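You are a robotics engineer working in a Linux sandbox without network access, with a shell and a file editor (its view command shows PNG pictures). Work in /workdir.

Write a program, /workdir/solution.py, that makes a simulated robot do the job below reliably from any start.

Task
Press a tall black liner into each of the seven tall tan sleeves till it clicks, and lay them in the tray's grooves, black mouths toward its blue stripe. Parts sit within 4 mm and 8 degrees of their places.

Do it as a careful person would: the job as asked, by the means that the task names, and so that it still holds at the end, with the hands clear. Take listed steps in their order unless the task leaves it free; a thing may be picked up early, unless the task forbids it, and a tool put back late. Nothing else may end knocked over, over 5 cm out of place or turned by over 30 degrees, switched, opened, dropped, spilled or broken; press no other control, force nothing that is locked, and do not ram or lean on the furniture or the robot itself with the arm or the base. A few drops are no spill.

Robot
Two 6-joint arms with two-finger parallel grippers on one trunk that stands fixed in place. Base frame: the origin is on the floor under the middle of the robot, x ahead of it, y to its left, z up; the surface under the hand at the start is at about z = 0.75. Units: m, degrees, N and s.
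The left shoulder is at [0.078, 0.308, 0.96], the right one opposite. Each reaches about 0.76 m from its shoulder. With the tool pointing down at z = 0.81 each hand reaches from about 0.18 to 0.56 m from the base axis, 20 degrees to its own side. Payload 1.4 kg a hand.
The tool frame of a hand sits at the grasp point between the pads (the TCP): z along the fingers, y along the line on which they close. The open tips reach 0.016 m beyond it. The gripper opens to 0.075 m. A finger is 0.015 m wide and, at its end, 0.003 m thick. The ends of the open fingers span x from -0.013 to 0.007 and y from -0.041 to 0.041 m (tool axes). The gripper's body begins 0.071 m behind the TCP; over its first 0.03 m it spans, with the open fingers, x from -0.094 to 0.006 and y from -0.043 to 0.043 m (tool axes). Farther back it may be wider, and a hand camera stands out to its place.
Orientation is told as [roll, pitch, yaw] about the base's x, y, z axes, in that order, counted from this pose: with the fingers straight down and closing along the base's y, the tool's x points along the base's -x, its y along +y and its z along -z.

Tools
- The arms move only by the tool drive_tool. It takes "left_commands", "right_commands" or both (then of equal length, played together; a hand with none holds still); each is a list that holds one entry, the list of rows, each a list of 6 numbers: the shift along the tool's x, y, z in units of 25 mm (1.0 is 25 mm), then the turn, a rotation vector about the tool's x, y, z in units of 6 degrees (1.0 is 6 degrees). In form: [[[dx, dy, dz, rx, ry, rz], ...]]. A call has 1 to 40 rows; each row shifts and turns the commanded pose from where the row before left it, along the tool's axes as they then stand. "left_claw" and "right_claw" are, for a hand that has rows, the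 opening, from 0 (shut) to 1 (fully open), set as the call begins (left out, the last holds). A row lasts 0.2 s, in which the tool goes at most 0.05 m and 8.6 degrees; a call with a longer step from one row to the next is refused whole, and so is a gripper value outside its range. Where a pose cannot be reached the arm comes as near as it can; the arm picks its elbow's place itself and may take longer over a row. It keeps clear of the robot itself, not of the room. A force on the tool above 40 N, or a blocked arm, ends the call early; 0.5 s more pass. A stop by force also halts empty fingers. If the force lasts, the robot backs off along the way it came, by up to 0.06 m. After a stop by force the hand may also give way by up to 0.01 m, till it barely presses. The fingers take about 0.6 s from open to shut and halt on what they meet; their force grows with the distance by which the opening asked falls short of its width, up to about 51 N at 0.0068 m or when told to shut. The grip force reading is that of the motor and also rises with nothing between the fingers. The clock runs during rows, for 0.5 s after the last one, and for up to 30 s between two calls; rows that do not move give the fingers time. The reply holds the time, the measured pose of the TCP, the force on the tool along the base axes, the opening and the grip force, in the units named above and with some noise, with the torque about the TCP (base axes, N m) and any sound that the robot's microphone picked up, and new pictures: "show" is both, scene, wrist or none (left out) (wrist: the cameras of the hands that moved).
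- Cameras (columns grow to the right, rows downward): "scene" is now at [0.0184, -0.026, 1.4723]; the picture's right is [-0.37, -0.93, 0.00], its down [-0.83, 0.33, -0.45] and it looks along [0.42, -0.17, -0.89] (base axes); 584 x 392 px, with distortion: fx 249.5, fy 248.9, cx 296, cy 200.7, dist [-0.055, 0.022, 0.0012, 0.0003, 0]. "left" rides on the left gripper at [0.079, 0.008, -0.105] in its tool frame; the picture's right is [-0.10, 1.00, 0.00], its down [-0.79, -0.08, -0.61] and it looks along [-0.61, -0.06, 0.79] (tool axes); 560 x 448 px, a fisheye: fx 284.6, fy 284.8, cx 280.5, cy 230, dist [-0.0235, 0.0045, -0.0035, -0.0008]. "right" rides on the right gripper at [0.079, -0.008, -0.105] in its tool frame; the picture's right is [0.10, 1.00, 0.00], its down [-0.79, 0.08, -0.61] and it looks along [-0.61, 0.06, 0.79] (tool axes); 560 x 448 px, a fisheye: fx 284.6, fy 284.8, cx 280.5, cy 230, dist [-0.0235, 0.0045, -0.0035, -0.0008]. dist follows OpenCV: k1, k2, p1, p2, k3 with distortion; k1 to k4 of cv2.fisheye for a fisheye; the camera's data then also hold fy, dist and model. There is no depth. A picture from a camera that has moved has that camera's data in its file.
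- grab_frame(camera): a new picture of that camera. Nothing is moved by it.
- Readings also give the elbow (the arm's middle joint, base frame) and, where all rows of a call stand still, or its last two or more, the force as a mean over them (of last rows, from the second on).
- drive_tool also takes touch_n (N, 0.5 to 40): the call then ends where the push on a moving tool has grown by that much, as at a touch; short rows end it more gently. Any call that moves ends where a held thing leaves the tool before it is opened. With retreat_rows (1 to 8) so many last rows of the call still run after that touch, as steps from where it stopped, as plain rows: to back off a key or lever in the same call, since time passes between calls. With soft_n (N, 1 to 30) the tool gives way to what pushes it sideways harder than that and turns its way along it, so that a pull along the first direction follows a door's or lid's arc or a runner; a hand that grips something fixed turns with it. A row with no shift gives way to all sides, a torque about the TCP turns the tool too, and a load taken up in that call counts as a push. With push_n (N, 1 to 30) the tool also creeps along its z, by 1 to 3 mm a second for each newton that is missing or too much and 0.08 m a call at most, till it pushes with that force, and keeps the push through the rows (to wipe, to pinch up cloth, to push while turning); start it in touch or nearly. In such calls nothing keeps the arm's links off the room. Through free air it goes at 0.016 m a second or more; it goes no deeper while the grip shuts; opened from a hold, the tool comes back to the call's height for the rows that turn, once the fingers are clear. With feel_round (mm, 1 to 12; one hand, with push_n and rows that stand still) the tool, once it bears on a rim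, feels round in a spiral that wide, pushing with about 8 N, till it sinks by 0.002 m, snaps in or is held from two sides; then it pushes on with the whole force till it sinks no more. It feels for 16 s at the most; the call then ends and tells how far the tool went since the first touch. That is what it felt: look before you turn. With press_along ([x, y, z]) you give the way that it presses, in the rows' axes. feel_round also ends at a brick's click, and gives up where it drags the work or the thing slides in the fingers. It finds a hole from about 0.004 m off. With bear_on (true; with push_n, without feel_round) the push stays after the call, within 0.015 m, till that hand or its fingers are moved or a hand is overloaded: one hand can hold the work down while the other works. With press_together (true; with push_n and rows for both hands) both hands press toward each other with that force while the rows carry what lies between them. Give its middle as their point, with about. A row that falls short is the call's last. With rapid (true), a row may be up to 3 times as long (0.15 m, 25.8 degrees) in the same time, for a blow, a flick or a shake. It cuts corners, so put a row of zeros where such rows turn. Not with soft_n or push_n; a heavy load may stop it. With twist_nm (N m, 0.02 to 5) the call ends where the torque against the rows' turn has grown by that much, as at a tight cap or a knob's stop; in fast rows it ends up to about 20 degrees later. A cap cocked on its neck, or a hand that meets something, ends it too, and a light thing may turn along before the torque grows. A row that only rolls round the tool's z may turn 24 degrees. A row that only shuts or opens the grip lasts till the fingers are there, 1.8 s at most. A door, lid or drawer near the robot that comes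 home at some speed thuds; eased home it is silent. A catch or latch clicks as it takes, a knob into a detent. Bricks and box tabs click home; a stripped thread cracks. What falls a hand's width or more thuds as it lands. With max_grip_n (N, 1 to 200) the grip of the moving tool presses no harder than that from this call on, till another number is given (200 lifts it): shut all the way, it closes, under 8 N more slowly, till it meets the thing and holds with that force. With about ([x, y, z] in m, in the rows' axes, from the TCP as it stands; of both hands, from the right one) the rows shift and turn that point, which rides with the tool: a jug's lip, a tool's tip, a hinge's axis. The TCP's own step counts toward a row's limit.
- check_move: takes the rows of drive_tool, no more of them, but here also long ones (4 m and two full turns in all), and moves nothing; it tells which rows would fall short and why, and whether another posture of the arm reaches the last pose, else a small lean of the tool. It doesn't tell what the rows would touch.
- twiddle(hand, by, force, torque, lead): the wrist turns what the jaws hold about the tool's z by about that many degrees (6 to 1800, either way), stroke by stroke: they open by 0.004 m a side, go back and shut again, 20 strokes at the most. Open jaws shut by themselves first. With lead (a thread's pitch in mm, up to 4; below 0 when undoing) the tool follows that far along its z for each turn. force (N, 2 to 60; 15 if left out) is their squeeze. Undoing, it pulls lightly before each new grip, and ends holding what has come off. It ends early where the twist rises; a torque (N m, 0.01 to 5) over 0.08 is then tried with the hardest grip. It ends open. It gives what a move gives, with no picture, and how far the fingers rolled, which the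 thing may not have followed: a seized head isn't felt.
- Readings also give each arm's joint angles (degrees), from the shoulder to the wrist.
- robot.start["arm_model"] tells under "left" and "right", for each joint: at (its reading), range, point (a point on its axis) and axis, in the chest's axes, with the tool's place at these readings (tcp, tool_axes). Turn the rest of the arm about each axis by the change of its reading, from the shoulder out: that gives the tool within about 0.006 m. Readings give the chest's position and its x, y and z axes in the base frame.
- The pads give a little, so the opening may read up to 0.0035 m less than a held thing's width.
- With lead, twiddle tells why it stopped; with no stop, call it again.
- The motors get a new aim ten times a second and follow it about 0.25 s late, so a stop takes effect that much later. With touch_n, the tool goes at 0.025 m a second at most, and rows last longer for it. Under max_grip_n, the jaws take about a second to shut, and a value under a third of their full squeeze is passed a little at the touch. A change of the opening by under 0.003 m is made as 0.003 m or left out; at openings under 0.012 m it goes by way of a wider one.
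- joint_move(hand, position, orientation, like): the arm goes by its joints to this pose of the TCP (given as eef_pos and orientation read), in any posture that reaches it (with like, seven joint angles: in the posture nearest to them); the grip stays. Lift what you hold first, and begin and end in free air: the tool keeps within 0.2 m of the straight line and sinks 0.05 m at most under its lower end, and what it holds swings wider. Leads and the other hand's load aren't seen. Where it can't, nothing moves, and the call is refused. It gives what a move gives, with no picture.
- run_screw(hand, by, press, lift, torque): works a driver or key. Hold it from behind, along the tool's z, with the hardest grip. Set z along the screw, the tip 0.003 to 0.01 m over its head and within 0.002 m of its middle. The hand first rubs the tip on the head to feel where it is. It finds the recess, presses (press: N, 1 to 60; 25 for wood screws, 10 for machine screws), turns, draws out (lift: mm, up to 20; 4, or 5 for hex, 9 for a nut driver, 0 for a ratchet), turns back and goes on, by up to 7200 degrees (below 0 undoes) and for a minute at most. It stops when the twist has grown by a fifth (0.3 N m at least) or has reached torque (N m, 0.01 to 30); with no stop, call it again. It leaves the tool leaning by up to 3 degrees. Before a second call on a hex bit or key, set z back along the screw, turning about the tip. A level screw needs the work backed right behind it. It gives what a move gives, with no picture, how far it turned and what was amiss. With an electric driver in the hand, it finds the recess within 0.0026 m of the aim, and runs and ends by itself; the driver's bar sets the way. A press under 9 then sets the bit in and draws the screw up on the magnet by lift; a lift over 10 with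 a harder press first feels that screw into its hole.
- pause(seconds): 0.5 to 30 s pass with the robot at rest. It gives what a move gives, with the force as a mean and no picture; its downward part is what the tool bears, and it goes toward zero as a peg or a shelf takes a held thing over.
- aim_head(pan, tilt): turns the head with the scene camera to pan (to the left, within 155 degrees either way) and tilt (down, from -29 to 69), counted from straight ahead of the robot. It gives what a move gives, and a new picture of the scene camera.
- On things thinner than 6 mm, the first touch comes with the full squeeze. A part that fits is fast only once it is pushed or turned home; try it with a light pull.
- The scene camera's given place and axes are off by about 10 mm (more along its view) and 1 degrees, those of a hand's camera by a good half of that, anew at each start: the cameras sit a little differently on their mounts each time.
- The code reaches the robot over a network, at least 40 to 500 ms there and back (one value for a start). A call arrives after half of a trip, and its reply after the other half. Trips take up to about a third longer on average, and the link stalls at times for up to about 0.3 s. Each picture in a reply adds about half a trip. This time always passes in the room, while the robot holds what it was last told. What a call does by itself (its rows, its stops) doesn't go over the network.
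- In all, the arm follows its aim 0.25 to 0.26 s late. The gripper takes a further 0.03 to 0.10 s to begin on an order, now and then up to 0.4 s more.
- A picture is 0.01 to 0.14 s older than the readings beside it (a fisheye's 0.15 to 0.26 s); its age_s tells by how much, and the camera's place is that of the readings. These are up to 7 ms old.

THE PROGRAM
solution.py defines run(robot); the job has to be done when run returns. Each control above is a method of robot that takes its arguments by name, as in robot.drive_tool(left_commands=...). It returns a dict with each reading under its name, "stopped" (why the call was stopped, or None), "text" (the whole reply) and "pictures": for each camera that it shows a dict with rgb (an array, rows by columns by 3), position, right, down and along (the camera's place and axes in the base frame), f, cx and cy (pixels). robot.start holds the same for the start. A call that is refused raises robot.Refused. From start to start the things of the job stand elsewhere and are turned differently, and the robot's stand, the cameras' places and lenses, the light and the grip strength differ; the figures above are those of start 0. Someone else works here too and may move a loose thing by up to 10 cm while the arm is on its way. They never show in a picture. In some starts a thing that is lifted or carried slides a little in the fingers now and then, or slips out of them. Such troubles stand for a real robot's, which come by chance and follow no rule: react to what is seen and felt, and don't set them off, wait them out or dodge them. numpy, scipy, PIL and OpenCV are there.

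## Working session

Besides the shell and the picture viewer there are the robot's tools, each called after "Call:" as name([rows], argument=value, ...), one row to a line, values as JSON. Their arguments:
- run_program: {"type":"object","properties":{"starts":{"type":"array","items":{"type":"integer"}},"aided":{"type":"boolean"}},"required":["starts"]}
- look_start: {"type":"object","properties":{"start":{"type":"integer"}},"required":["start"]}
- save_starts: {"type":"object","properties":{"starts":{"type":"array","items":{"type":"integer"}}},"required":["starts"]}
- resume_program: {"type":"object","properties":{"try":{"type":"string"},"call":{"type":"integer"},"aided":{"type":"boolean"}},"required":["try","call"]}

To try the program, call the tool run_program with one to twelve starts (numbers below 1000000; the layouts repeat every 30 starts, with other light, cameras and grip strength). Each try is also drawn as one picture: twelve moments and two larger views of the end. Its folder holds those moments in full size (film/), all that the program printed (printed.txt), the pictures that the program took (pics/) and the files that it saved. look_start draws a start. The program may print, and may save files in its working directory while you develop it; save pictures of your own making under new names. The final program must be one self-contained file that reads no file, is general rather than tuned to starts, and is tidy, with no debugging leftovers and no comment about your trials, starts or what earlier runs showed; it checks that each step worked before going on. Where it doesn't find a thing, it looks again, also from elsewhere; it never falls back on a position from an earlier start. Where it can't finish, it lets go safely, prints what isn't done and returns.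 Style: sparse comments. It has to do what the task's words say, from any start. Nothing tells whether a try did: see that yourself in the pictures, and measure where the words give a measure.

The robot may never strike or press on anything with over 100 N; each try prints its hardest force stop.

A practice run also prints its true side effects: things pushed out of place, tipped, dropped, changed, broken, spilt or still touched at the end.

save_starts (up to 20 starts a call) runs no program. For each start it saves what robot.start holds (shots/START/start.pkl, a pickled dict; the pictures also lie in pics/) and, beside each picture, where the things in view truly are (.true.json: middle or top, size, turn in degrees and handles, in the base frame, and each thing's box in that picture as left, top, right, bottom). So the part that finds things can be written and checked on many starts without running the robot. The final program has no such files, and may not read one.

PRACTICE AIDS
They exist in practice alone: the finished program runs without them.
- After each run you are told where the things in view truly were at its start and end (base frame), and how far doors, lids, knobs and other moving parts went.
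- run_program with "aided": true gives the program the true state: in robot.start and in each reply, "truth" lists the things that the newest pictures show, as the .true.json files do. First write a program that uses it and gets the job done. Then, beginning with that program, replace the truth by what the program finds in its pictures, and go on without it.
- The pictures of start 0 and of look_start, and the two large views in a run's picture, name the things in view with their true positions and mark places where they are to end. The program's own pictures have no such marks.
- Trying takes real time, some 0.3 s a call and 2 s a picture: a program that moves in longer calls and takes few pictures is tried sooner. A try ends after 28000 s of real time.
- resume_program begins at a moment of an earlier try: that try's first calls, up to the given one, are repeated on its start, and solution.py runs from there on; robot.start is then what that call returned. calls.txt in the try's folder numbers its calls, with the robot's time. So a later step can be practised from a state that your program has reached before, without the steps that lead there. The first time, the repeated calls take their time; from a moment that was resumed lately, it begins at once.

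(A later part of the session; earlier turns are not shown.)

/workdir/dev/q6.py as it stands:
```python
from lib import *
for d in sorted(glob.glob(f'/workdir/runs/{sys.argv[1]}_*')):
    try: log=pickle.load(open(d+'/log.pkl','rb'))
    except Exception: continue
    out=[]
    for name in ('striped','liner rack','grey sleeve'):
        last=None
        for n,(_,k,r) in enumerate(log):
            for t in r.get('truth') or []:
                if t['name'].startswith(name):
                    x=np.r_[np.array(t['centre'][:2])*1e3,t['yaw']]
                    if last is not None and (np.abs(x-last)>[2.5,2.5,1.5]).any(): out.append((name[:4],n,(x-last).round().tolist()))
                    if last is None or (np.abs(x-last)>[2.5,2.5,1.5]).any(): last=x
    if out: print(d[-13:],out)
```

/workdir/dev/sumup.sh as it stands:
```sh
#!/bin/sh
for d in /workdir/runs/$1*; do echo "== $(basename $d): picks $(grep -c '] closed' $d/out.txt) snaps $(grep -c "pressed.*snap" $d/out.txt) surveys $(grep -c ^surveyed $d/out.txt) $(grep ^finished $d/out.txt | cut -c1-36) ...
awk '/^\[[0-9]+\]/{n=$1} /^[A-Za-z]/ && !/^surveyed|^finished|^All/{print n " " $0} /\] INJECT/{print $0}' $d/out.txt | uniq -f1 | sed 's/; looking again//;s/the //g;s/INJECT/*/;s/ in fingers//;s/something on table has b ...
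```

Call:
run_program(starts=[3010,3013,6013,7033,7029,7047], aided=true)

```text
start 3010: the program ran to its end; ended at 1363 s after 601 calls; force stops 0; side effects: none; picture: runs/043_start3010/film.png
truly, at the start (base frame, m): striped grooved tray middle [0.341, 0.05, 0.756], turned -85.0 degrees; tall tan sleeve middle [0.566, 0.245, 0.783], turned -83.0 degrees; tall tan sleeve middle [0.576, 0.191, 0.783], turned -83.0 degrees; tall tan sleeve middle [0.51, 0.076, 0.783], turned -83.0 degrees; tall tan sleeve middle [0.497, 0.219, 0.766], turned -74.0 degrees; tall tan sleeve middle [0.505, 0.155, 0.766], turned -89.0 degrees; tall black liner middle [0.656, -0.095, 0.761], turned -79.0 degrees; tall black liner middle [0.441, -0.228, 0.761], turned 132.0 degrees; tall black liner middle [0.554, -0.381, 0.761], turned -13.0 degrees; tall black liner middle [0.625, -0.016, 0.761], turned 36.0 degrees; tall black liner middle [0.639, -0.181, 0.761], turned 63.0 degrees; tall black liner middle [0.649, -0.295, 0.761], turned -101.0 degrees; tall black liner middle [0.417, -0.334, 0.761], turned -132.0 degrees; liner rack middle [0.54, -0.225, 0.758], turned -90.0 degrees; silver punch plate middle [0.52, 0.672, 0.772], turned -90.0 degrees; green hose plug middle [0.335, -0.474, 0.756], turned -178.0 degrees
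truly, at the end (base frame, m): striped grooved tray middle [0.341, 0.051, 0.756], turned -85.0 degrees; tall tan sleeve middle [0.35, -0.037, 0.766], turned 95.0 degrees; tall tan sleeve middle [0.345, 0.008, 0.766], turned -85.0 degrees; tall tan sleeve middle [0.341, 0.051, 0.766], turned 95.0 degrees; tall tan sleeve middle [0.331, 0.183, 0.766], turned 95.0 degrees; tall tan sleeve middle [0.353, -0.081, 0.766], turned 95.0 degrees; tall tan sleeve middle [0.337, 0.095, 0.766], turned -85.0 degrees; tall tan sleeve middle [0.334, 0.139, 0.766], turned 95.0 degrees; tall black liner middle [0.348, -0.081, 0.766], turned -85.0 degrees; tall black liner middle [0.345, -0.037, 0.766], turned -85.0 degrees; tall black liner middle [0.341, 0.008, 0.766], turned 95.0 degrees; tall black liner middle [0.337, 0.051, 0.766], turned -85.0 degrees; green hose plug middle [0.335, -0.474, 0.756], turned -178.0 degrees; black hose plug middle [0.438, -0.474, 0.756], turned -178.0 degrees; yellow hose plug middle [0.528, -0.509, 0.756], turned -178.0 degrees; blue hose plug middle [0.482, -0.629, 0.756], turned -178.0 degrees

start 3013: the program ran to its end; ended at 1317 s after 598 calls; force stops 0; side effects: none; picture: runs/043_start3013/film.png
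truly, at the start (base frame, m): striped grooved tray middle [0.362, -0.037, 0.756], turned 92.0 degrees; tall tan sleeve middle [0.582, 0.18, 0.783], turned -93.0 degrees; tall tan sleeve middle [0.582, 0.126, 0.783], turned -93.0 degrees; tall tan sleeve middle [0.575, 0.073, 0.783], turned -93.0 degrees; tall tan sleeve middle [0.575, 0.019, 0.783], turned -93.0 degrees; tall tan sleeve middle [0.498, 0.024, 0.783], turned -93.0 degrees; tall tan sleeve middle [0.51, 0.167, 0.766], turned -84.0 degrees; tall tan sleeve middle [0.506, 0.103, 0.766], turned -99.0 degrees; tall black liner middle [0.639, -0.378, 0.761], turned 174.0 degrees; tall black liner middle [0.431, -0.39, 0.761], turned 0.0 degrees; tall black liner middle [0.461, -0.467, 0.761], turned -162.0 degrees; tall black liner middle [0.661, -0.086, 0.761], turned -20.0 degrees; tall black liner middle [0.478, -0.195, 0.76], turned -13.0 degrees; tall black liner middle [0.667, -0.242, 0.761], turned -80.0 degrees; tall black liner middle [0.391, -0.292, 0.761], turned 14.0 degrees; silver punch plate middle [0.52, 0.622, 0.772], turned -90.0 degrees
truly, at the end (base frame, m): striped grooved tray middle [0.361, -0.04, 0.756], turned 92.0 degrees; tall tan sleeve middle [0.361, -0.041, 0.766], turned -88.0 degrees; tall tan sleeve middle [0.357, 0.004, 0.766], turned -88.0 degrees; tall tan sleeve middle [0.362, -0.084, 0.766], turned -88.0 degrees; tall tan sleeve middle [0.364, -0.127, 0.766], turned -90.0 degrees; tall tan sleeve middle [0.357, 0.092, 0.766], turned -88.0 degrees; tall tan sleeve middle [0.365, -0.172, 0.766], turned -88.0 degrees; tall tan sleeve middle [0.358, 0.048, 0.766], turned 92.0 degrees; tall black liner middle [0.369, -0.127, 0.766], turned 92.0 degrees; tall black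 liner middle [0.362, 0.092, 0.766], turned -88.0 degrees; tall black liner middle [0.37, -0.171, 0.766], turned 92.0 degrees; tall black liner middle [0.366, -0.084, 0.766], turned 92.0 degrees; tall black liner middle [0.362, 0.004, 0.766], turned -88.0 degrees; tall black liner middle [0.366, -0.04, 0.766], turned 92.0 degrees; tall black liner middle [0.362, 0.048, 0.766], turned -88.0 degrees; green hose plug middle [0.335, -0.524, 0.756], turned -178.0 degrees

start 6013: the program ran to its end; ended at 1636 s after 716 calls; force stops 0; side effects: none; picture: runs/043_start6013/film.png
truly, at the start (base frame, m): striped grooved tray middle [0.362, -0.037, 0.756], turned 92.0 degrees; tall tan sleeve middle [0.582, 0.18, 0.783], turned -93.0 degrees; tall tan sleeve middle [0.582, 0.126, 0.783], turned -93.0 degrees; tall tan sleeve middle [0.575, 0.073, 0.783], turned -93.0 degrees; tall tan sleeve middle [0.575, 0.019, 0.783], turned -93.0 degrees; tall tan sleeve middle [0.498, 0.024, 0.783], turned -93.0 degrees; tall tan sleeve middle [0.51, 0.167, 0.766], turned -84.0 degrees; tall tan sleeve middle [0.506, 0.103, 0.766], turned -99.0 degrees; tall black liner middle [0.639, -0.378, 0.761], turned 174.0 degrees; tall black liner middle [0.431, -0.39, 0.761], turned 0.0 degrees; tall black liner middle [0.461, -0.467, 0.761], turned -162.0 degrees; tall black liner middle [0.661, -0.086, 0.761], turned -20.0 degrees; tall black liner middle [0.478, -0.195, 0.76], turned -13.0 degrees; tall black liner middle [0.667, -0.242, 0.761], turned -80.0 degrees; tall black liner middle [0.391, -0.292, 0.761], turned 14.0 degrees; liner rack middle [0.54, -0.275, 0.758], turned -90.0 degrees
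truly, at the end (base frame, m): striped grooved tray middle [0.361, -0.035, 0.756], turned 92.0 degrees; tall tan sleeve middle [0.359, -0.035, 0.766], turned -88.0 degrees; tall tan sleeve middle [0.359, 0.009, 0.766], turned -87.0 degrees; tall tan sleeve middle [0.364, -0.078, 0.766], turned -88.0 degrees; tall tan sleeve middle [0.363, -0.123, 0.766], turned -88.0 degrees; tall tan sleeve middle [0.356, 0.097, 0.766], turned -88.0 degrees; tall tan sleeve middle [0.367, -0.167, 0.766], turned 92.0 degrees; tall tan sleeve middle [0.356, 0.053, 0.766], turned 92.0 degrees; tall black liner middle [0.368, -0.122, 0.766], turned 92.0 degrees; tall black liner middle [0.36, 0.097, 0.766], turned -88.0 degrees; tall black liner middle [0.363, 0.009, 0.766], turned -87.0 degrees; tall black liner middle [0.364, -0.035, 0.766], turned 92.0 degrees; tall black liner middle [0.368, -0.078, 0.766], turned -88.0 degrees; tall black liner middle [0.361, 0.053, 0.766], turned 92.0 degrees; green hose plug middle [0.335, -0.524, 0.756], turned -178.0 degrees; black hose plug middle [0.438, -0.524, 0.756], turned -178.0 degrees

start 7033: the program ran to its end; ended at 1394 s after 631 calls; force stops 0; side effects: none; picture: runs/043_start7033/film.png
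truly, at the start (base frame, m): striped grooved tray middle [0.362, -0.037, 0.756], turned 92.0 degrees; tall tan sleeve middle [0.582, 0.18, 0.783], turned -93.0 degrees; tall tan sleeve middle [0.582, 0.126, 0.783], turned -93.0 degrees; tall tan sleeve middle [0.575, 0.073, 0.783], turned -93.0 degrees; tall tan sleeve middle [0.575, 0.019, 0.783], turned -93.0 degrees; tall tan sleeve middle [0.498, 0.024, 0.783], turned -93.0 degrees; tall tan sleeve middle [0.51, 0.167, 0.766], turned -84.0 degrees; tall tan sleeve middle [0.506, 0.103, 0.766], turned -99.0 degrees; tall black liner middle [0.639, -0.378, 0.761], turned 174.0 degrees; tall black liner middle [0.431, -0.39, 0.761], turned 0.0 degrees; tall black liner middle [0.461, -0.467, 0.761], turned -162.0 degrees; tall black liner middle [0.661, -0.086, 0.761], turned -20.0 degrees; tall black liner middle [0.478, -0.195, 0.76], turned -13.0 degrees; tall black liner middle [0.667, -0.242, 0.761], turned -80.0 degrees; tall black liner middle [0.391, -0.292, 0.761], turned 14.0 degrees; liner rack middle [0.54, -0.275, 0.758], turned -90.0 degrees
truly, at the end (base frame, m): striped grooved tray middle [0.361, -0.04, 0.756], turned 92.0 degrees; tall tan sleeve middle [0.362, -0.04, 0.766], turned -88.0 degrees; tall tan sleeve middle [0.358, 0.004, 0.766], turned -88.0 degrees; tall tan sleeve middle [0.362, -0.084, 0.766], turned -88.0 degrees; tall tan sleeve middle [0.364, -0.127, 0.766], turned 92.0 degrees; tall tan sleeve middle [0.355, 0.093, 0.766], turned -88.0 degrees; tall tan sleeve middle [0.367, -0.172, 0.766], turned 91.0 degrees; tall tan sleeve middle [0.359, 0.049, 0.766], turned 92.0 degrees; tall black liner middle [0.369, -0.127, 0.766], turned 92.0 degrees; tall black liner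 middle [0.36, 0.093, 0.766], turned -88.0 degrees; tall black liner middle [0.371, -0.172, 0.766], turned 92.0 degrees; tall black liner middle [0.367, -0.084, 0.766], turned 92.0 degrees; tall black liner middle [0.363, 0.004, 0.766], turned -88.0 degrees; tall black liner middle [0.367, -0.04, 0.766], turned 92.0 degrees; tall black liner middle [0.364, 0.049, 0.766], turned -88.0 degrees; green hose plug middle [0.335, -0.524, 0.756], turned -178.0 degrees

start 7029: the program ran to its end; ended at 1778 s after 701 calls; force stops 0; side effects: none; picture: runs/043_start7029/film.png
truly, at the start (base frame, m): striped grooved tray middle [0.335, -0.14, 0.756], turned -90.0 degrees; tall tan sleeve middle [0.549, 0.144, 0.783], turned -90.0 degrees; tall tan sleeve middle [0.552, 0.09, 0.783], turned -90.0 degrees; tall tan sleeve middle [0.549, 0.036, 0.783], turned -90.0 degrees; tall tan sleeve middle [0.552, -0.018, 0.783], turned -90.0 degrees; tall tan sleeve middle [0.474, -0.017, 0.783], turned -90.0 degrees; tall tan sleeve middle [0.478, 0.126, 0.766], turned -81.0 degrees; tall tan sleeve middle [0.478, 0.062, 0.766], turned -96.0 degrees; tall black liner middle [0.582, -0.261, 0.761], turned -104.0 degrees; tall black liner middle [0.246, -0.17, 0.761], turned -36.0 degrees; tall black liner middle [0.517, -0.483, 0.761], turned -21.0 degrees; tall black liner middle [0.445, -0.191, 0.761], turned 0.0 degrees; tall black liner middle [0.603, -0.104, 0.761], turned 114.0 degrees; tall black liner middle [0.538, -0.125, 0.761], turned -92.0 degrees; tall black liner middle [0.385, -0.352, 0.761], turned 0.0 degrees; liner rack middle [0.49, -0.325, 0.758], turned -90.0 degrees
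truly, at the end (base frame, m): striped grooved tray middle [0.334, -0.144, 0.756], turned -90.0 degrees; tall tan sleeve middle [0.335, -0.056, 0.766], turned 90.0 degrees; tall tan sleeve middle [0.335, -0.144, 0.766], turned 86.0 degrees; tall tan sleeve middle [0.335, -0.099, 0.766], turned 86.0 degrees; tall tan sleeve middle [0.334, -0.012, 0.766], turned 90.0 degrees; tall tan sleeve middle [0.334, -0.275, 0.766], turned 90.0 degrees; tall tan sleeve middle [0.335, -0.187, 0.766], turned -90.0 degrees; tall tan sleeve middle [0.336, -0.231, 0.766], turned -90.0 degrees; tall black liner middle [0.331, -0.099, 0.766], turned 90.0 degrees; tall black liner middle [0.331, -0.144, 0.766], turned 90.0 degrees; tall black liner middle [0.329, -0.275, 0.766], turned 90.0 degrees; tall black liner middle [0.33, -0.187, 0.766], turned 90.0 degrees; tall black liner middle [0.331, -0.056, 0.766], turned 90.0 degrees; tall black liner middle [0.331, -0.231, 0.766], turned 90.0 degrees; tall black liner middle [0.33, -0.012, 0.766], turned -90.0 degrees; green hose plug middle [0.285, -0.574, 0.756], turned -178.0 degrees

start 7047: the program ran to its end; ended at 1583 s after 597 calls; force stops 0; side effects: none; picture: runs/043_start7047/film.png
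truly, at the start (base frame, m): striped grooved tray middle [0.223, -0.099, 0.756], turned 85.0 degrees; tall tan sleeve middle [0.456, 0.244, 0.783], turned -86.0 degrees; tall tan sleeve middle [0.463, 0.191, 0.783], turned -86.0 degrees; tall tan sleeve middle [0.463, 0.137, 0.783], turned -86.0 degrees; tall tan sleeve middle [0.47, 0.083, 0.783], turned -86.0 degrees; tall tan sleeve middle [0.392, 0.078, 0.783], turned -86.0 degrees; tall tan sleeve middle [0.386, 0.222, 0.766], turned -77.0 degrees; tall tan sleeve middle [0.39, 0.157, 0.766], turned -92.0 degrees; tall black liner middle [0.525, -0.214, 0.761], turned 42.0 degrees; tall black liner middle [0.488, -0.069, 0.761], turned -50.0 degrees; tall black liner middle [0.204, -0.361, 0.761], turned -90.0 degrees; tall black liner middle [0.496, -0.293, 0.761], turned 31.0 degrees; tall black liner middle [0.287, -0.352, 0.761], turned 156.0 degrees; tall black liner middle [0.326, -0.013, 0.761], turned -100.0 degrees; tall black liner middle [0.317, -0.14, 0.761], turned -91.0 degrees; grey sleeve tray middle [0.416, 0.16, 0.758], turned -86.0 degrees
truly, at the end (base frame, m): striped grooved tray middle [0.222, -0.098, 0.756], turned 85.0 degrees; tall tan sleeve middle [0.215, -0.186, 0.766], turned 85.0 degrees; tall tan sleeve middle [0.227, -0.054, 0.766], turned 85.0 degrees; tall tan sleeve middle [0.232, 0.034, 0.766], turned 85.0 degrees; tall tan sleeve middle [0.221, -0.099, 0.766], turned -95.0 degrees; tall tan sleeve middle [0.209, -0.23, 0.766], turned -95.0 degrees; tall tan sleeve middle [0.217, -0.142, 0.766], turned 85.0 degrees; tall tan sleeve middle [0.229, -0.01, 0.766], turned 85.0 degrees; tall black liner middle [0.22, -0.186, 0.766], turned -95.0 degrees; tall black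 liner middle [0.213, -0.23, 0.766], turned -95.0 degrees; tall black liner middle [0.234, -0.011, 0.766], turned 85.0 degrees; tall black liner middle [0.231, -0.055, 0.766], turned -95.0 degrees; tall black liner middle [0.225, -0.099, 0.766], turned -95.0 degrees; tall black liner middle [0.237, 0.033, 0.766], turned -95.0 degrees; tall black liner middle [0.222, -0.142, 0.766], turned -95.0 degrees; black hose plug middle [0.288, -0.474, 0.756], turned -178.0 degrees
```

```bash
cd /workdir && sh dev/sumup.sh 043; grep -H "relaxed\|arrived\|near" runs/043*/out.txt | cut -c1-170; cd dev; OMP_NUM_THREADS=1 python q6.py 043
```

```text
== 043_start3010: picks 25 snaps 7 surveys 1 finished 7 calls 601 clock 1362.6 cp

== 043_start3013: picks 27 snaps 7 surveys 1 finished 7 calls 598 clock 1316.7 cp

== 043_start6013: picks 29 snaps 7 surveys 3 finished 7 calls 716 clock 1636.0 cp
[221] sleeve did not go in;[522] MOVED;
== 043_start7029: picks 32 snaps 7 surveys 2 finished 7 calls 701 clock 1777.5 cp
[591] liner ABSENT;
== 043_start7033: picks 27 snaps 7 surveys 2 finished 7 calls 631 clock 1394.4 cp
[539] MOVED;
== 043_start7047: picks 24 snaps 7 surveys 4 finished 7 calls 597 clock 1582.8 cp
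[414] MOVED;[453] nest cannot be reached from above;
runs/043_start3010/out.txt:[239] near [-0.47, 0.24, -4.58]
runs/043_start3010/out.txt:[244] relaxed right 16.31 1.26 moved [0.45, -0.3, 16.44] z 0.83
runs/043_start3013/out.txt:[87] relaxed left 10.71 2.56 moved [1.52, -1.11, 1.65] z 0.82
runs/043_start3013/out.txt:[158] relaxed left 14.12 3.26 moved [9.08, -3.7, 4.6] z 0.82
runs/043_start3013/out.txt:[546] near [-1.04, -0.88, -4.65]
runs/043_start7029/out.txt:[591] arrived [3.8, -3.18, 10.17]
runs/043_start7029/out.txt:[605] near [-4.31, 0.23, -7.6]
runs/043_start7033/out.txt:[88] arrived [0.35, 0.23, -11.3]
runs/043_start7033/out.txt:[150] relaxed left 12.06 1.17 moved [-1.41, -0.18, 11.97] z 1.06
runs/043_start7033/out.txt:[168] arrived [1.85, 0.25, -11.64]
runs/043_start7033/out.txt:[427] relaxed left 12.71 0.69 moved [-2.9, -1.2, 12.64] z 1.06
043_start3013 [('stri', 155, [0.0, 3.0, 0.0]), ('stri', 404, [-1.0, -4.0, 0.0]), ('line', 515, [3.0, 0.0, -1.0])]
043_start6013 [('stri', 182, [0.0, 4.0, 0.0]), ('line', 521, [4.0, 0.0, -1.0])]
043_start7029 [('stri', 104, [0.0, -4.0, 0.0])]
043_start7033 [('stri', 511, [-1.0, -3.0, 0.0]), ('line', 538, [3.0, -1.0, -2.0])]
```

```bash
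cd /workdir && awk '/^\[(39[0-9]|4[0-9][0-9])\]/{p=1} /^\[5[0-9][0-9]\]/{p=0} p' runs/043_start7047/out.txt | grep -v "] held\|] down\|] over" | cut -c1-210 | head -90
```

```text
[393] closed 22.4
[394] look right {} [0.0, 0.0, 0.0, 0.0, 0.0, 0.0] 
      truth sleeve [0.384, 0.221, 0.804] tilt 90 yaw -77.0
--- step at call 394 clock 1023.9 cpu 48
[394] deliver nest [373.79, -46.46, 787.0] [0.0, 0.0, 1.0] [64.9, 42.08, 15.46, 30.76, -43.24, -87.79]
[396] look right {0: 115, 1: 142, 2: 20} [0.32, -0.05, 0.06, 0.24, 0.13, 0.25] 
[397] look right {0: 105, 1: 142, 2: 17} [0.29, -0.0, 0.07, 0.13, 0.12, 0.17] 
[398] entry0 [-0.01, 0.38, 0.53]
[402] entered True [-0.11, 0.98, -10.37]
[405] look right {0: 89, 1: 142, 2: 25} [0.1, 0.08, 0.13, 0.1, 0.08, 0.15] 
[405] confirmed sleeve [0.64, 0.86] [0.15, 0.14, -0.03] 0.3 0.97
--- step at call 405 clock 1054.6 cpu 49
[405] fetch right liner [308.44, -145.29, 760.47] [0.04, 1.0, 0.03] grip [-0.98, -0.0, 0.17] [10.47, 0.0, 5.7] 0.02 [38.97, 17.87, 46.08, 8.27, 6.28, -52.63]
[406] look right {0: 131, 1: 71, 2: 19} [0.2, -0.04, -0.04, -0.0, 0.22, -0.04] 
[406] confirmed liner [1.0, 0.9] [-0.32, 0.29, -0.13] 0.76 1.69
[411] closed 18.5
[412] look right {0: 115, 1: 70, 2: 17} [0.25, -0.0, 0.02, -0.03, 0.24, -0.03] 
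      truth  liner [0.317, -0.139, 0.805] tilt 88 yaw -172.0
--- step at call 412 clock 1070.8 cpu 50
[412] deliver mat [516.0, -224.0, 760.5] [-0.17, 0.98, 0.04] [12.54, 51.8, -13.59, 47.25, 13.1, -91.98]
[413] look right {1: 122} [0.18, -0.03, -0.01, 0.09, 0.2, 0.07] 
[414] look right {1: 112} [0.13, -0.07, -0.0, 0.22, 0.16, 0.02] changed
something on the table has been moved; looking again
[417] look left {0: 191, 1: 142, 2: 29} [0.12, -0.01, -0.04, -0.11, 0.12, -0.13] 
[418] look left {1: 142, 2: 27} [0.1, -0.02, -0.02, -0.02, 0.15, 0.01] 
[419] look left {0: 67, 1: 142, 2: 28} [0.1, -0.03, -0.02, -0.03, 0.14, 0.01] 
[420] look left {0: 216, 1: 142, 2: 17} [-0.02, 0.05, 0.03, 0.05, 0.09, 0.15] 
[421] look left {0: 145, 1: 142, 2: 32} [0.03, 0.03, -0.0, -0.11, 0.08, 0.01] 
[422] look left {} [0.0, 0.0, 0.0, 0.0, 0.0, 0.0] 
surveyed 5 [('s', 389, 150), ('l', 192, -363), ('c', 200, -233), ('c', 208, -189), ('c', 222, -58), ('c', 229, 30), ('c', 215, -102), ('s', 374, -47)]
      truth  liner [0.264, -0.386, 1.039] tilt 87 yaw 83.0
--- step at call 422 clock 1107.2 cpu 53
[422] deliver mat [516.0, -296.0, 760.5] [-0.17, -0.98, 0.04] [0.27, 50.54, -10.98, 48.04, -11.19, 95.89]
[424] look right {1: 92} [-0.02, -0.03, 0.0, 0.06, 0.03, 0.03] 
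[425] look right {1: 88} [0.06, -0.02, 0.01, 0.12, 0.14, -0.02] 
[432] look right {1: 92} [-0.01, 0.01, 0.01, -0.03, 0.04, -0.0] 
[432] confirmed liner [1.0, 1.0] [2.74, -0.81, -0.08] 1.69 2.6
      truth  liner [0.53, -0.287, 0.761] tilt 88 yaw -4.0
--- step at call 432 clock 1131.7 cpu 53
[432] fetch right liner [518.74, -296.81, 760.42] [-0.16, -0.99, 0.03] grip [-0.79, -0.0, -0.62] [10.42, 0.0, 15.67] 0.02 [-8.11, 51.08, -9.1, 44.12, 36.93, -93.33]
[434] look right {1: 131} [0.13, -0.02, 0.01, 0.14, 0.21, -0.02] 
[434] confirmed liner [1.0, 0.93] [0.18, 1.06, 0.16] 2.6 3.58
[441] closed 18.3
[442] look right {1: 125} [-0.03, 0.01, 0.0, 0.05, 0.11, -0.04] 
      truth  liner [0.53, -0.286, 0.806] tilt 88 yaw -3.0
--- step at call 442 clock 1154.3 cpu 54
[442] deliver nest [374.09, -46.67, 827.3] [0.0, 0.0, 1.0] [16.21, 42.56, 13.05, 36.62, 53.44, 78.88]
[444] look right {0: 216, 2: 12} [-0.09, 0.0, 0.01, 0.0, -0.09, -0.11] 
[445] look right {0: 216, 2: 13} [-0.12, -0.02, 0.0, 0.05, -0.06, -0.04] 
[446] entry0 [-0.06, 0.21, 0.72]
[450] entered True [1.42, -1.57, -18.81]
[453] look right {0: 207, 2: 25} [-0.04, 0.05, 0.07, 0.04, -0.04, -0.07] 
[453] confirmed case [0.58, 0.79] [0.01, 0.26, 0.35] 0.3 0.97
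--- step at call 453 clock 1184.9 cpu 54
the nest cannot be reached from above; looking again
[454] look right {1: 142, 2: 30} [-0.04, -0.03, -0.05, -0.19, -0.01, 0.04] 
[455] look right {0: 173, 1: 142, 2: 27} [-0.01, -0.04, -0.07, -0.25, 0.07, 0.13] 
[456] look right {0: 59, 1: 32, 2: 29} [0.11, -0.01, -0.05, -0.24, 0.17, 0.09] 
[458] look left {} [0.0, 0.0, 0.0, 0.0, 0.0, 0.0] 
[459] look left {} [0.0, 0.0, 0.0, 0.0, 0.0, 0.0] 
[460] look left {0: 200, 1: 109, 2: 18} [0.12, 0.02, 0.02, 0.06, 0.23, 0.18] 
surveyed 5 [('s', 389, 150), ('l', 191, -362), ('c', 200, -232), ('c', 207, -189), ('c', 222, -57), ('c', 230, 31), ('c', 215, -101), ('c', 374, -46)]
--- step at call 460 clock 1215.2 cpu 56
the nest cannot be reached from above; looking again
[462] look right {1: 61, 2: 23} [-0.05, -0.04, -0.05, -0.16, -0.04, 0.04] 
[463] look right {0: 96, 1: 111, 2: 28} [0.04, -0.04, -0.07, -0.16, 0.03, -0.02] 
[464] look right {0: 216, 1: 142, 2: 28} [0.13, -0.02, 0.01, -0.05, 0.22, -0.03] 
[466] look left {} [0.0, 0.0, 0.0, 0.0, 0.0, 0.0] 
[468] look left {0: 168, 1: 112} [0.07, -0.01, -0.01, -0.04, 0.08, -0.07] 
[469] look left {0: 211, 1: 127, 2: 28} [-0.08, -0.0, -0.02, -0.15, -0.17, 0.04] 
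surveyed 5 [('s', 389, 151), ('l', 191, -363), ('c', 200, -232), ('c', 207, -188), ('c', 222, -58), ('c', 230, 30), ('c', 215, -102), ('c', 374, -46)]
--- step at call 469 clock 1262.2 cpu 57
[472] look right {0: 168, 1: 96, 2: 28} [0.05, -0.06, 0.02, 0.21, 0.02, 0.13] 
[472] confirmed case [0.75, 0.83] [-0.33, 0.01, 1.07] 2.47 3.14
[482] pressed 20 22.4 snap
--- step at call 483 clock 1298.2 cpu 58
[483] fetch right case [373.64, -46.23, 789.56] [-0.01, 0.01, 1.0] grip [-0.87, -0.0, -0.5] [11.36, 0.0, 25.3] 0.02 [36.23, 19.0, 61.33, -54.61, 13.61, -10.27]
[484] look right {0: 47, 2: 25} [0.1, -0.01, -0.05, -0.1, 0.11, 0.03] 
[484] confirmed case [0.78, 0.96] [0.42, -0.33, -0.8] 3.14 3.81
[491] closed 23.3
[492] look right {0: 49, 2: 31} [0.07, 0.02, -0.03, -0.05, 0.08, 0.06] 
      truth  liner [0.379, -0.042, 0.834] tilt 1 yaw -94.0
--- step at call 492 clock 1318.0 cpu 58
[492] deliver tray [211.04, -145.21, 771.0] [0.99, -0.11, 0.0] [27.01, 39.98, 22.3, 49.81, 16.56, 24.94]
[494] look right {0: 183} [-0.01, -0.04, -0.05, 0.0, -0.07, -0.1] 
[495] look right {0: 187} [-0.02, -0.04, -0.04, 0.03, -0.01, -0.03] 
```

```bash
cd /workdir && awk '/^\[(58[0-9])\]/{p=1} /^\[62[0-9]\]/{p=0} p' runs/043_start7029/out.txt | cut -c1-260 | head -50
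```

```text
[580] look left {2: 11} [-0.06, -0.01, 0.02, 0.06, -0.12, 0.0] 
[580] held 0.79 [0.63, 1.0] [6.92, 0.05, 15.78] [-0.71, -0.0, -0.71] 1.58
      truth sleeve [0.548, 0.142, 0.829] tilt 0 yaw -89.0
--- step at call 580 clock 1473.0 cpu 62
[580] deliver nest [471.65, -135.7, 787.0] [0.0, 0.0, 1.0] [-47.13, 51.44, -10.71, -1.36, -3.43, 0.17]
[581] look left {2: 31} [0.01, -0.01, -0.05, -0.04, 0.02, -0.01] 
[581] held 1.0 [0.6, 1.0] [6.92, 0.05, 15.78] [-0.71, -0.0, -0.71] 1.58
[582] look left {} [0.0, 0.0, 0.0, 0.0, 0.0, 0.0] 
[582] held 1.0 [0.6, 1.0] [6.92, 0.05, 15.78] [-0.71, -0.0, -0.71] 1.58
[583] entry0 [0.23, -0.0, -0.16]
[587] entered True [0.66, -0.35, -10.29]
[590] look left {0: 43, 1: 103, 2: 27} [-0.02, 0.05, 0.0, -0.06, -0.01, -0.05] 
[590] confirmed sleeve [0.73, 0.91] [0.22, 0.11, 0.54] 0.3 0.97
--- step at call 590 clock 1496.3 cpu 63
[590] fetch left liner [594.53, -98.33, 760.7] [0.43, -0.9, 0.03] grip [-0.77, -0.0, 0.64] [10.26, 0.0, -19.14] 0.02 [-34.99, 73.65, -48.39, 19.41, -15.66, 25.38]
[591] arrived [3.8, -3.18, 10.17]
[591] look left {} [0.0, 0.0, 0.0, 0.0, 0.0, 0.0] 
[591] not confirmed [1.0, 0.0] [909.93, 2030.0]
the liner is not where it was; looking again
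[594] look right {0: 177, 1: 127, 2: 28} [-0.1, -0.03, -0.05, -0.08, -0.09, 0.08] 
[595] look right {0: 117, 1: 142, 2: 28} [-0.09, -0.05, -0.06, -0.14, -0.02, 0.07] 
[596] look right {0: 216, 1: 142, 2: 28} [0.04, -0.04, -0.06, -0.16, 0.04, -0.04] 
[598] look left {} [0.0, 0.0, 0.0, 0.0, 0.0, 0.0] 
[599] look left {0: 172, 1: 102, 2: 28} [0.03, -0.0, -0.0, -0.06, 0.08, 0.04] 
[600] look left {0: 209, 1: 142, 2: 28} [-0.03, 0.03, 0.05, 0.1, 0.02, 0.1] 
surveyed 6 [('l', 595, -99), ('c', 325, -272), ('c', 323, -9), ('c', 325, -184), ('c', 325, -96), ('c', 327, -229), ('c', 325, -141), ('s', 472, -136)]
--- step at call 600 clock 1530.2 cpu 66
[600] fetch left liner [594.56, -98.59, 761.01] [0.41, -0.91, 0.03] grip [-0.77, -0.0, 0.64] [10.26, 0.0, -19.14] 0.02 [-34.83, 73.7, -48.49, 19.43, -16.43, 26.14]
[602] look left {} [0.0, 0.0, 0.0, 0.0, 0.0, 0.0] 
[602] confirmed liner [1.0, 0.96] [5.28, -4.36, 0.23] 0.75 1.82
[603] over [-2.65, 0.3, -4.01]
[605] near [-4.31, 0.23, -7.6]
[608] down [0.68, -0.69, -1.12]
[609] closed 17.8
[610] look left {} [0.0, 0.0, 0.0, 0.0, 0.0, 0.0] 
[610] held 0.36 [0.26, 1.0] [-6.73, -0.04, 20.0] [-0.77, 0.0, 0.64] 1.82
      truth  liner [0.598, -0.102, 0.799] tilt 89 yaw 35.0
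      truth eaflet [0.774, -0.058, 0.885] tilt 0 yaw -99.0
--- step at call 610 clock 1554.0 cpu 66
[610] deliver mat [288.0, 100.0, 760.5] [-0.17, -0.98, 0.04] [-24.44, 19.39, 50.73, 3.17, -41.54, 70.3]
[611] look left {} [0.0, 0.0, 0.0, 0.0, 0.0, 0.0] 
[611] held 1.0 [0.26, 1.0] [-6.73, -0.04, 20.0] [-0.77, 0.0, 0.64] 1.82
[612] look left {} [0.0, 0.0, 0.0, 0.0, 0.0, 0.0] 
[612] held 1.0 [0.26, 1.0] [-6.73, -0.04, 20.0] [-0.77, 0.0, 0.64] 1.82
[615] down [0.78, 0.24, 2.04]
[618] look left {0: 52} [-0.02, -0.01, -0.02, -0.01, -0.05, -0.03] 
[618] confirmed liner [1.0, 1.0] [1.07, 2.52, -0.04] 1.82 2.9
      truth  liner [0.3, 0.099, 0.76] tilt 88 yaw -3.0
--- step at call 618 clock 1570.4 cpu 67
[618] fetch right liner [289.07, 102.52, 760.46] [-0.17, -0.98, 0.02] grip [-0.79, -0.0, -0.62] [10.42, 0.0, 15.67] 0.02 [55.28, 35.71, 24.17, -5.78, 14.85, -17.99]
```

```bash
cd /workdir && cat dev/common.py dev/harness.py; ls runs/043_start7047; ls dev | tr '\n' ' '
```

```text
def resumed(robot, run, call, start=0):
    L = Logged(robot, call)
    L.start = pickle.load(open(f'/workdir/shots/{start}/start.pkl', 'rb'))
    team = Job(L); restore(team, pickle.load(open(f'/workdir/runs/{run}/state{call}.pkl', 'rb')))
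    for a in team.arms: a.reply = dict(robot.start, pictures={}); a.aim = a.read()
    return L, team


def choose(team, arm, part, target, grips, gap=0.012, skip2=()):
    opening = 2 * part.shape.waist + gap
    A, B = stances(part, grips), stances(target, grips)
    a, b = arm.appraise(A, opening, (part,)), arm.appraise(B, opening - 0.004, skip2 + (part,))
    total = a.min(1) + b.min(1)
    print('plan', fmt(a.min(1)), fmt(b.min(1)))
    g = np.argmin(total)
    return grips[g], A[g, a[g].argmin()], opening, total[g]


def to_target(team, arm, target, skip=(), hover=HOVER):
    B = stances(target, grip_of(arm.held))
    b = arm.appraise(B, arm.opening() + 0.008, skip)
    print('place cost', b.min())
    assert np.isfinite(b.min())
    T = B[b.argmin()]
    team.travel(arm, arm.joints_for(shifted(T, hover * UP))[0], pace=0.7, look=True)
    return T


def tell(L, team, what, at=(0.43, -0.09), r=0.03):
    for t in L.truth:
        if norm(np.array(t['centre'][:2]) - at) < r: print('   truth', what, t['name'], t['centre'], 'tilt', t['tilt'], 'yaw', t['yaw'], t['foot_top_z'])


def overlay(view, parts, fixtures, name, centre, half=70, k=4):
    img = cv2.resize(view.rgb.clip(0, 255).astype(np.uint8), None, fx=k, fy=k, interpolation=cv2.INTER_CUBIC)
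    img = (255 * (img / 255.) ** 0.75).astype(np.uint8)
    img[cv2.resize(view.unmasked, None, fx=k, fy=k) < 0.5, 2] //= 2
    def dots(p, c):
        for u in view.pixels(p): cv2.circle(img, tuple(np.round((u + 0.5) * k - 0.5).astype(int).tolist()), 2, c, -1)
    for p in parts:
        o = p.shape.outline(p.centre, p.axis, view.T[:3, 3]); dots(o[0], (0, 255, 0))
    for f in fixtures: dots(carried(f.frame(), f.points), (255, 0, 0))
    u, v = (view.pixels(centre[None])[0] * k).astype(int)
    img = cv2.copyMakeBorder(img, *[half * k] * 4, 0)[v:v + 2 * half * k, u:u + 2 * half * k]
    cv2.imwrite(name + '.png', img[::-1, ::-1, ::-1])


def stereo(team, arm, name=None):
    a = team.look(arm); b = team.look(arm.other); a.place()
    part = arm.held.moved(a.tool)
    r = part.fit([a, b], team.room.hider(), np.array([.005, .005, .005, .1, .1, .1]), reaches=(0.004, 0.002, 0.001))
    held = part.moved(inverse(a.tool))
    print('stereo', fmt(r), 'held', held.centre * 1e3, held.axis * 100, 'was', arm.held.centre * 1e3, arm.held.axis * 100, 'tip', (part.at(-part.shape.half) - team.room.nest.frame()[:3, 3]) * 1e3)
    arm.held = held
    if name:
        for v in (a, b): overlay(v, [part], team.room.fixtures, f'{name}_{v.arm.side}', part.at(-0.02))
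    return a, b


# ---- dev only
import pickle, time, traceback, os, copy
np.set_printoptions(suppress=True, precision=2, linewidth=200)


_L = []
class Logged:
    def __init__(self, robot, first=0):
        _L[:] = [self]
        self.r, self.start, self.Refused, self.n = robot, robot.start, robot.Refused, first
        self.log = [('start', {}, self.strip(robot.start))]
        self.truth, self.looks, self.first = robot.start.get('truth'), {}, first

    def strip(self, rep):
        return dict(rep, pictures={c: {k: v for k, v in p.items() if k != 'rgb'} for c, p in (rep.get('pictures') or {}).items()})

    def __getattr__(self, name):
        def call(**k):
            self.n += 1
            rep = getattr(self.r, name)(**k)
            self.log.append((name, k, self.strip(rep)))
            if rep.get('pictures') and 'truth' in rep: self.truth = rep['truth']
            return rep
        return call

    def save(self):
        pickle.dump(self.log, open('log.pkl', 'wb')); pickle.dump(self.looks, open('looks.pkl', 'wb'))


def dump(team):
    P = lambda p: p and (p.shape.name, {k: v for k, v in vars(p).items() if k != 'shape'})
    C, room = team.calibration, team.room
    return dict(arms=[(a.errors, a.nominal_mount, a.slack, P(a.held), a.shoulder) for a in team.arms], C=(C.mean, C.covariance, C.latest),
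                where=[f.where for f in [*room.fixtures, room.dish]], parts=[P(p) for p in room.parts], mat=room.mat, clutter=room.clutter,
                rng=team.rng.bit_generator.state, more=([(a.width, a.lag) for a in team.arms], team.troubles, list(team.sounds)))


def restore(team, d):
    def P(x):
        if not x: return None
        p = Part(globals()[x[0].upper()], x[1]['centre'], x[1]['axis']); vars(p).update(x[1]); return p
    for a, (e, m, s, h, sh) in zip(team.arms, d['arms']): a.errors, a.nominal_mount, a.slack, a.held, a.shoulder = e, m, s, P(h), sh
    C, room = team.calibration, team.room
    C.mean, C.covariance, C.latest = d['C']; C.ready = True
    for f, w in zip([*room.fixtures, room.dish], d['where']): f.where = w
    room.parts, room.mat, room.clutter = [P(p) for p in d['parts']], d['mat'], d['clutter']
    team.rng.bit_generator.state = d['rng']
    if 'more' in d:
        for a, (w, l) in zip(team.arms, d['more'][0]): a.width, a.lag = w, l
        team.sounds.extend(d['more'][2])


def checkpoint(team, L):
    pickle.dump(dump(team), open(f'state{L.n}.pkl', 'wb'))


_out = open('out.txt', 'w', buffering=1)
_print = print
def print(*a): _print(*a, file=_out)
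def report_error(): _out.write(traceback.format_exc()); _print(traceback.format_exc()[-400:])
def note(*a):
    print(f'[{_L[0].n if _L else 0}]', *[np.round(x, 2).tolist() if isinstance(x, (float, np.ndarray, tuple)) else x for x in a])
def fmt(x): return np.round(x, 2)
calls.txt
film
film.png
log.pkl
looks.pkl
out.txt
pics
printed.txt
solution.py
state100.pkl
state113.pkl
state121.pkl
state132.pkl
state144.pkl
state151.pkl
state160.pkl
state169.pkl
state181.pkl
state189.pkl
state199.pkl
state20.pkl
state213.pkl
state220.pkl
state229.pkl
state238.pkl
state249.pkl
state256.pkl
state268.pkl
state28.pkl
state281.pkl
state289.pkl
state298.pkl
state307.pkl
state318.pkl
state326.pkl
state334.pkl
state343.pkl
state354.pkl
state370.pkl
state377.pkl
state386.pkl
state394.pkl
state40.pkl
state405.pkl
state412.pkl
state422.pkl
state432.pkl
state442.pkl
state453.pkl
state460.pkl
state469.pkl
state47.pkl
state483.pkl
state492.pkl
state502.pkl
state509.pkl
state520.pkl
state528.pkl
state536.pkl
state545.pkl
state555.pkl
state570.pkl
state578.pkl
state58.pkl
state587.pkl
state73.pkl
state82.pkl
state92.pkl
_e.py _t.py a1.py a10.py a11.py a12.py a13.py a2.py a3.py a4.py a5.py a6.py a7.py a8.py a9.py b1.py b2.py b3.py b4.py b5.py b6.py b7.py base.py c1.py cal30.pkl cam.py common.py crop.py e1.py e2.py e3.py e4.py e5.py ends.py g1.py g2.py h1.py h2.py h3.py h4.py h5.py harness.py k1.py k2.py k3.py k4.py k5.py k6.py kin.py l1.py l2.py lib.py lim.pkl m1.py n1.py notes.py p1.py pic.py q1.py q10.py q11.py q2.py q3.py q4.py q5.py q6.py q7.py q8.py q9.py r1.py r2.py r3.py r4.py rec.py s1.py s2.py s3.py s4.py s5.py s6.py s7.py s8.py sheet.py stiff.py sub.py sumup.sh t1.py t10.py t11.py t12.py t13.py t14.py t15.py t2.py t3.py t4.py t5.py t6.py t7.py t8.py t9.py x1.py x10.py x11.py x12.py x13.py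 x2.py x3.py x4.py x5.py x6.py x7.py x8.py x9.py 
```

```bash
cd /workdir && cat src/m3_room.py
```

```text
# ---------------------------------------------------------------- the room

CELL, CORNER = 0.003, np.array([0.12, -0.75])
CELLS = CORNER + CELL * np.moveaxis(np.mgrid[:240, :460], 0, -1)
STAND_FRONT, STAND_BOTTOM, STAND_TOP = 0.166, 0.83, 0.86
DISH_FLOOR, GROOVE_FLOOR, NEST_FLOOR = TABLE + 0.004, TABLE + 0.004, TABLE + 0.008
GROOVES, GROOVE_MIDDLE = 0.044 * np.arange(-3, 4), -0.001


def level(z):
    return np.dstack([CELLS, np.broadcast_to(z, CELLS.shape[:2])])


def on_map(image, points):
    uv = (points[..., :2] - CORNER)[..., ::-1] / CELL
    return sample(image, np.clip(uv, 0, np.array(image.shape[::-1]) - 1))


def distances(mask):
    """Signed distance from the edge of a region of the map."""
    inner, outer = (cv2.distanceTransform(m.astype(np.uint8), cv2.DIST_L2, 5) for m in (mask, ~mask))
    return np.minimum(outer - inner, 1000) * CELL


def opened(mask, size):
    return cv2.morphologyEx(mask.astype(np.uint8), cv2.MORPH_OPEN, np.ones((size, size), np.uint8)) > 0


def oblong(half_x, half_y, yaw, rim):
    """A template that is positive within a rectangle and negative on a rim around it."""
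    size = int((np.hypot(half_x, half_y) + 1.5 * rim) / CELL)
    xy = CELL * np.moveaxis(np.mgrid[-size:size + 1, -size:size + 1], 0, -1) @ about(UP, yaw)[:2, :2]
    gap = np.max(np.abs(xy) - [half_x, half_y], -1)
    inner, outer = (gap < 0) & (gap > -2 * rim), (gap > CELL / 2) & (gap < rim)
    return (inner / inner.sum() - outer / outer.sum()).astype(np.float32)


def matches(image, half_x, half_y, yaws, rim):
    scores = np.array([cv2.filter2D(image.astype(np.float32), -1, oblong(half_x, half_y, yaw, rim)) for yaw in yaws])
    return scores.max(0), yaws[scores.argmax(0)]


def peaks(score, least):
    found = np.argwhere((score > least) & (score >= cv2.dilate(score, np.ones((7, 7), np.uint8))))
    return sorted(map(tuple, found), key=lambda cell: -score[cell])[:25]


class Room:
    """What stands on the table. dish is the grey tray that the sleeves come on."""

    def __init__(self):
        self.tray, self.rack, self.nest = self.fixtures = fixtures()
        self.dish = Fixture((0.12, 0.085), 0.016, [])
        self.parts, self.arms = [], []
        self.mat = np.zeros(CELLS.shape[:2], np.float32)
        self.clutter = [(distances(CELLS[..., 0] > 0.58), 0.28)]

    def everything(self):
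        return self.parts + [arm.held for arm in self.arms if arm.held]

    def lacking(self, shape):
        """Whether there can be one more part of this shape than are known."""
        count = [part.shape for part in self.everything()].count
        return count(CASE) + max(count(SLEEVE) * (shape is not LINER), count(LINER) * (shape is not SLEEVE)) < WANTED

    def boxes(self, skip=()):
        for fixture in self.fixtures:
            if fixture.where is not None and fixture not in skip:
                yield fixture.frame(), np.r_[fixture.half, 0]
        if self.dish.where is not None:
            for k, side in ((0, -1), (0, 1), (1, -1), (1, 1)):
                half = np.r_[self.dish.half, 0]
                middle, half[k] = side * (half[k] - 0.003) * np.eye(3)[k], 0.004
                yield self.dish.frame() @ pose(p=middle), half
            yield shifted(self.dish.frame(), (DISH_FLOOR - self.dish.top) * UP), np.r_[self.dish.half, 0]

    def distance(self, points, skip=(), clutter=True):
        """From the nearest thing, the robot's stand and the table included."""
        flat = points.reshape(-1, 3)
        plate = np.maximum(flat[:, 2] - STAND_TOP, STAND_BOTTOM - flat[:, 2])
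        d = np.minimum(flat[:, 2] - TABLE, outside(flat[:, 0] - STAND_FRONT - 0.002, plate))
        for image, height in self.clutter if clutter else ():
            d = np.minimum(d, outside(on_map(image, flat), flat[:, 2] - TABLE - height))
        low = flat[:, 2] < TABLE + 0.17
        near, least = flat[low], d[low]
        if len(near):
            lo, hi = near.min(0), near.max(0)
            for T, half in self.boxes(skip):
                x, y, z = carried(inverse(T), near).T
                least = np.minimum(least, outside(np.abs(x) - half[0], np.abs(y) - half[1], z))
            for part in self.parts:
                if part not in skip and np.all((part.centre > lo - 0.08) & (part.centre < hi + 0.08)):
                    least = np.minimum(least, part.distance(near))
        d[low] = least
        return d.reshape(points.shape[:-1])

    def hider(self, *skip):
        """A test for the points that things other than these hide from a view."""
        def hidden(view, points):
            steps = np.r_[0.004:0.03:0.005, 0.03:0.125:0.01][:, None, None]
            return self.distance(points + steps * unit(view.T[:3, 3] - points), skip, False).min(0) < 0.0005
        return hidden

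    def within(self, fixture, points, margin=0):
        if fixture.where is None:
            return np.zeros(points.shape[:-1], bool)
        local = turned(inverse(fixture.frame()), points - fixture.frame()[:3, 3])
        return np.all(np.abs(local[..., :2]) < fixture.half + margin, -1)

    def in_nest(self, part):
        return part.stands() and norm(part.centre[:2] - self.nest.where[:2]) < 0.006

    def seated(self, part):
        local = part.moved(inverse(self.tray.frame()))
        return (part.shape is CASE and np.abs(local.centre[0] - GROOVES).min() < 0.003
                and abs(local.centre[1] - GROOVE_MIDDLE) < 0.0028 and -local.axis[1] > np.cos(4.5 * DEG))

    def floor(self, points):
        z = np.where(self.within(self.dish, points), DISH_FLOOR, TABLE)
        z = np.where(self.within(self.rack, points), self.rack.top, z)
        z = np.where(self.within(self.nest, points, -0.02), NEST_FLOOR, z)
        return np.where(self.within(self.tray, points), GROOVE_FLOOR, z)

    def space(self, points):
        """How far points lie within the free mat and away from the parts."""
        return np.min([on_map(self.mat, points)] + [part.distance(points) for part in self.parts], 0)

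    def cover(self, view, things):
        """Which pixels show the table around these things."""
        mask = view.free.copy()
        for thing in things:
            if isinstance(thing, Part):
                view.fill(mask, thing.hull(0.0025), 0)
            elif thing.where is not None:
                rim = thing.points[thing.outline] + 0.004 * thing.outward[thing.outline]
                view.fill(mask, carried(thing.frame(), np.vstack([rim, rim - (thing.top - TABLE) * UP])), 0)
        return mask

    def matted(self, views, z, things):
        """For each cell of the map, how many views show it and how many of them show the blue or green mat."""
        seen, mat = 0, 0
        for view in views:
            uv = view.pixels(level(z))
            rgb, clear = sample(view.rgb, uv), sample(self.cover(view, things), uv) > 0.99
            seen = seen + clear
            mat = mat + (clear & (rgb[..., 0] + 6 < 0.8 * np.max(rgb[..., 1:], -1)))
        return seen, mat

    def find_dish(self, views):
        seen, mat = self.matted(views, TABLE + 0.012, self.fixtures)
        solid = np.where(seen > 0, mat < 0.2 * seen, 0.3)
        score, yaw = matches(solid, *self.dish.half, np.arange(0, 180, 2) * DEG, 0.012)
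        best = np.unravel_index(np.argmax(score), score.shape)
        self.dish.where = np.r_[CELLS[best], yaw[best]] if score[best] > 0.55 else None

    def chart(self, views):
        """Maps the free mat and the clutter: what is broad is taken to be tall."""
        seen, mat = self.matted(views, TABLE, [*self.fixtures, self.dish, *self.parts])
        vacated = np.any([part.distance(level(part.centre[2])) < 0.012 for part in self.parts], 0)
        self.mat = distances(~opened((mat > 0) | vacated & (self.floor(level(TABLE)) == TABLE), 2))
        other = (seen >= 2) & (mat == 0) & (CELLS[..., 0] > 0.21)
        tall = opened(other, 13) | opened((mat == 0) & (CELLS[..., 0] > 0.56), 35)
        self.clutter = [(distances(tall), 0.28), (distances(opened(other, 3)), 0.014)]

    def fused(self, views, shape, z):
        total, seen = 0, 0
        for view in views:
            points = level(z)
            uv = view.pixels(points)
            weight = (sample(view.free, uv) > 0.99) * np.maximum(unit(view.T[:3, 3] - points)[..., 2] - 0.3, 0)
            total, seen = total + weight * sample(shape.likeness(view), uv), seen + weight
        return (total / np.maximum(seen, 0.1)) ** 2

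    def guesses(self, views, shape):
        floor = self.floor(level(TABLE))
        lying, yaws = floor + shape.bed, np.arange(0, 180, 10) * DEG
        score, yaw = matches(self.fused(views, shape, lying), shape.half, shape.waist, yaws, 0.008)
        for cell in peaks(score, 0.3):
            yield Part(shape, np.r_[CELLS[cell], lying[cell]], heading(yaw[cell]))
        column = np.minimum(*(self.fused(views, shape, floor + shape.half + dz) for dz in (-0.018, 0.018)))
        for cell in peaks(matches(column, 0.009, 0.009, np.zeros(1), 0.008)[0], 0.35):
            yield Part(shape, np.r_[CELLS[cell], floor[cell] + shape.half], UP)

    def measure(self, part, views):
        """Fits a part freely, then as if it stood or lay flat if that does as well. Gives the share that fits."""
        hidden, reaches = self.hider(part), (0.003, 0.0015)
        in_view, share = part.fit(views, hidden, FREE if len(views) > 1 else RESTING, reaches=reaches)
        flat = part.shape.resting(part.centre, part.axis, self.floor(part.centre))
        flat_share = flat.fit(views, hidden, RESTING, reaches=reaches)[1]
        if flat_share > share - 0.07:
            part.centre, part.axis, share = flat.centre, flat.axis, flat_share
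        return share if in_view > 0.3 and part.hull()[:, 2].min() > TABLE - 0.004 else 0

    def seek(self, views, shape):
        """Parts of this shape that the views show and that aren't known yet, the best first."""
        fits = []
        for part in self.guesses(views, shape):
            chosen = best_views(views, part)
            if chosen and self.is_new(part):
                in_view, share = part.fit(chosen, self.hider(), FREE if len(chosen) > 2 else RESTING)
                if in_view > 0.5 and share > 0.5:
                    fits.append((share, part, chosen))
        for _, part, chosen in sorted(fits, key=lambda fit: -fit[0]):
            if self.is_new(part):
                yield part, chosen

    def seek_in_nest(self, views):
        """Whatever fills the nest's hole is entered as the part that it is most like."""
        trials = [shape.resting(self.nest.where, axis, NEST_FLOOR)
                  for shape, axis in ((SLEEVE, UP), (SLEEVE, -UP), (CASE, UP))]
        chosen, hole = best_views(views, trials[0]), trials[0].at(np.array([-0.017, -0.01]))
        filled = [view.values(view.either, hole).mean() for view in chosen if view.sees(hole).all()]
        if filled and np.mean(filled) > 0.5 and self.is_new(trials[0]):
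            part = max(trials, key=lambda trial: trial.fit(chosen, self.hider(), LEANING)[1])
            part.orient(chosen, self.hider())
            self.parts.append(part)

    def recast(self, part, views):
        if part.shape is CASE or part.shape is SLEEVE and self.lacking(LINER):
            part.recast(views, self.hider(part))

    def take_stock(self, views):
        """Checks the known parts against the views and seeks the others. Tells whether all are accounted for."""
        self.find_dish(views)
        for part in list(self.parts):
            chosen = best_views(views, part)
            if chosen and part.agreement(chosen, self.hider(part))[0] > 0.5:
                if self.measure(part, chosen) < 0.65 or part.orient(chosen, self.hider(part)):
                    self.parts.remove(part)
        for shape in filter(self.lacking, (SLEEVE, LINER, CASE)):
            for part, chosen in self.seek(views, shape):
                part.orient(chosen, self.hider())
                if self.lacking(shape) and self.measure(part, chosen) > 0.7:
                    self.parts.append(part)
        self.seek_in_nest(views)
        for part in self.parts:
            self.recast(part, best_views(views, part))
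        self.chart(views)
        return not self.lacking(SLEEVE) and not self.lacking(LINER)

    def is_new(self, part):
        return all(other.distance(part.at(np.array([-0.015, 0, 0.015]))).min() > 0.002 for other in self.parts)


def best_views(views, part, count=5):
    box = part.at(np.linspace(-0.03, 0.03, 5))
    showing = [v for v in views if v.sees(box).mean() > 0.5 and norm(v.T[:3, 3] - part.centre) < 0.6]
    return sorted(showing, key=lambda v: norm(v.T[:3, 3] - part.centre) / v.sees(box).mean())[:count]
```

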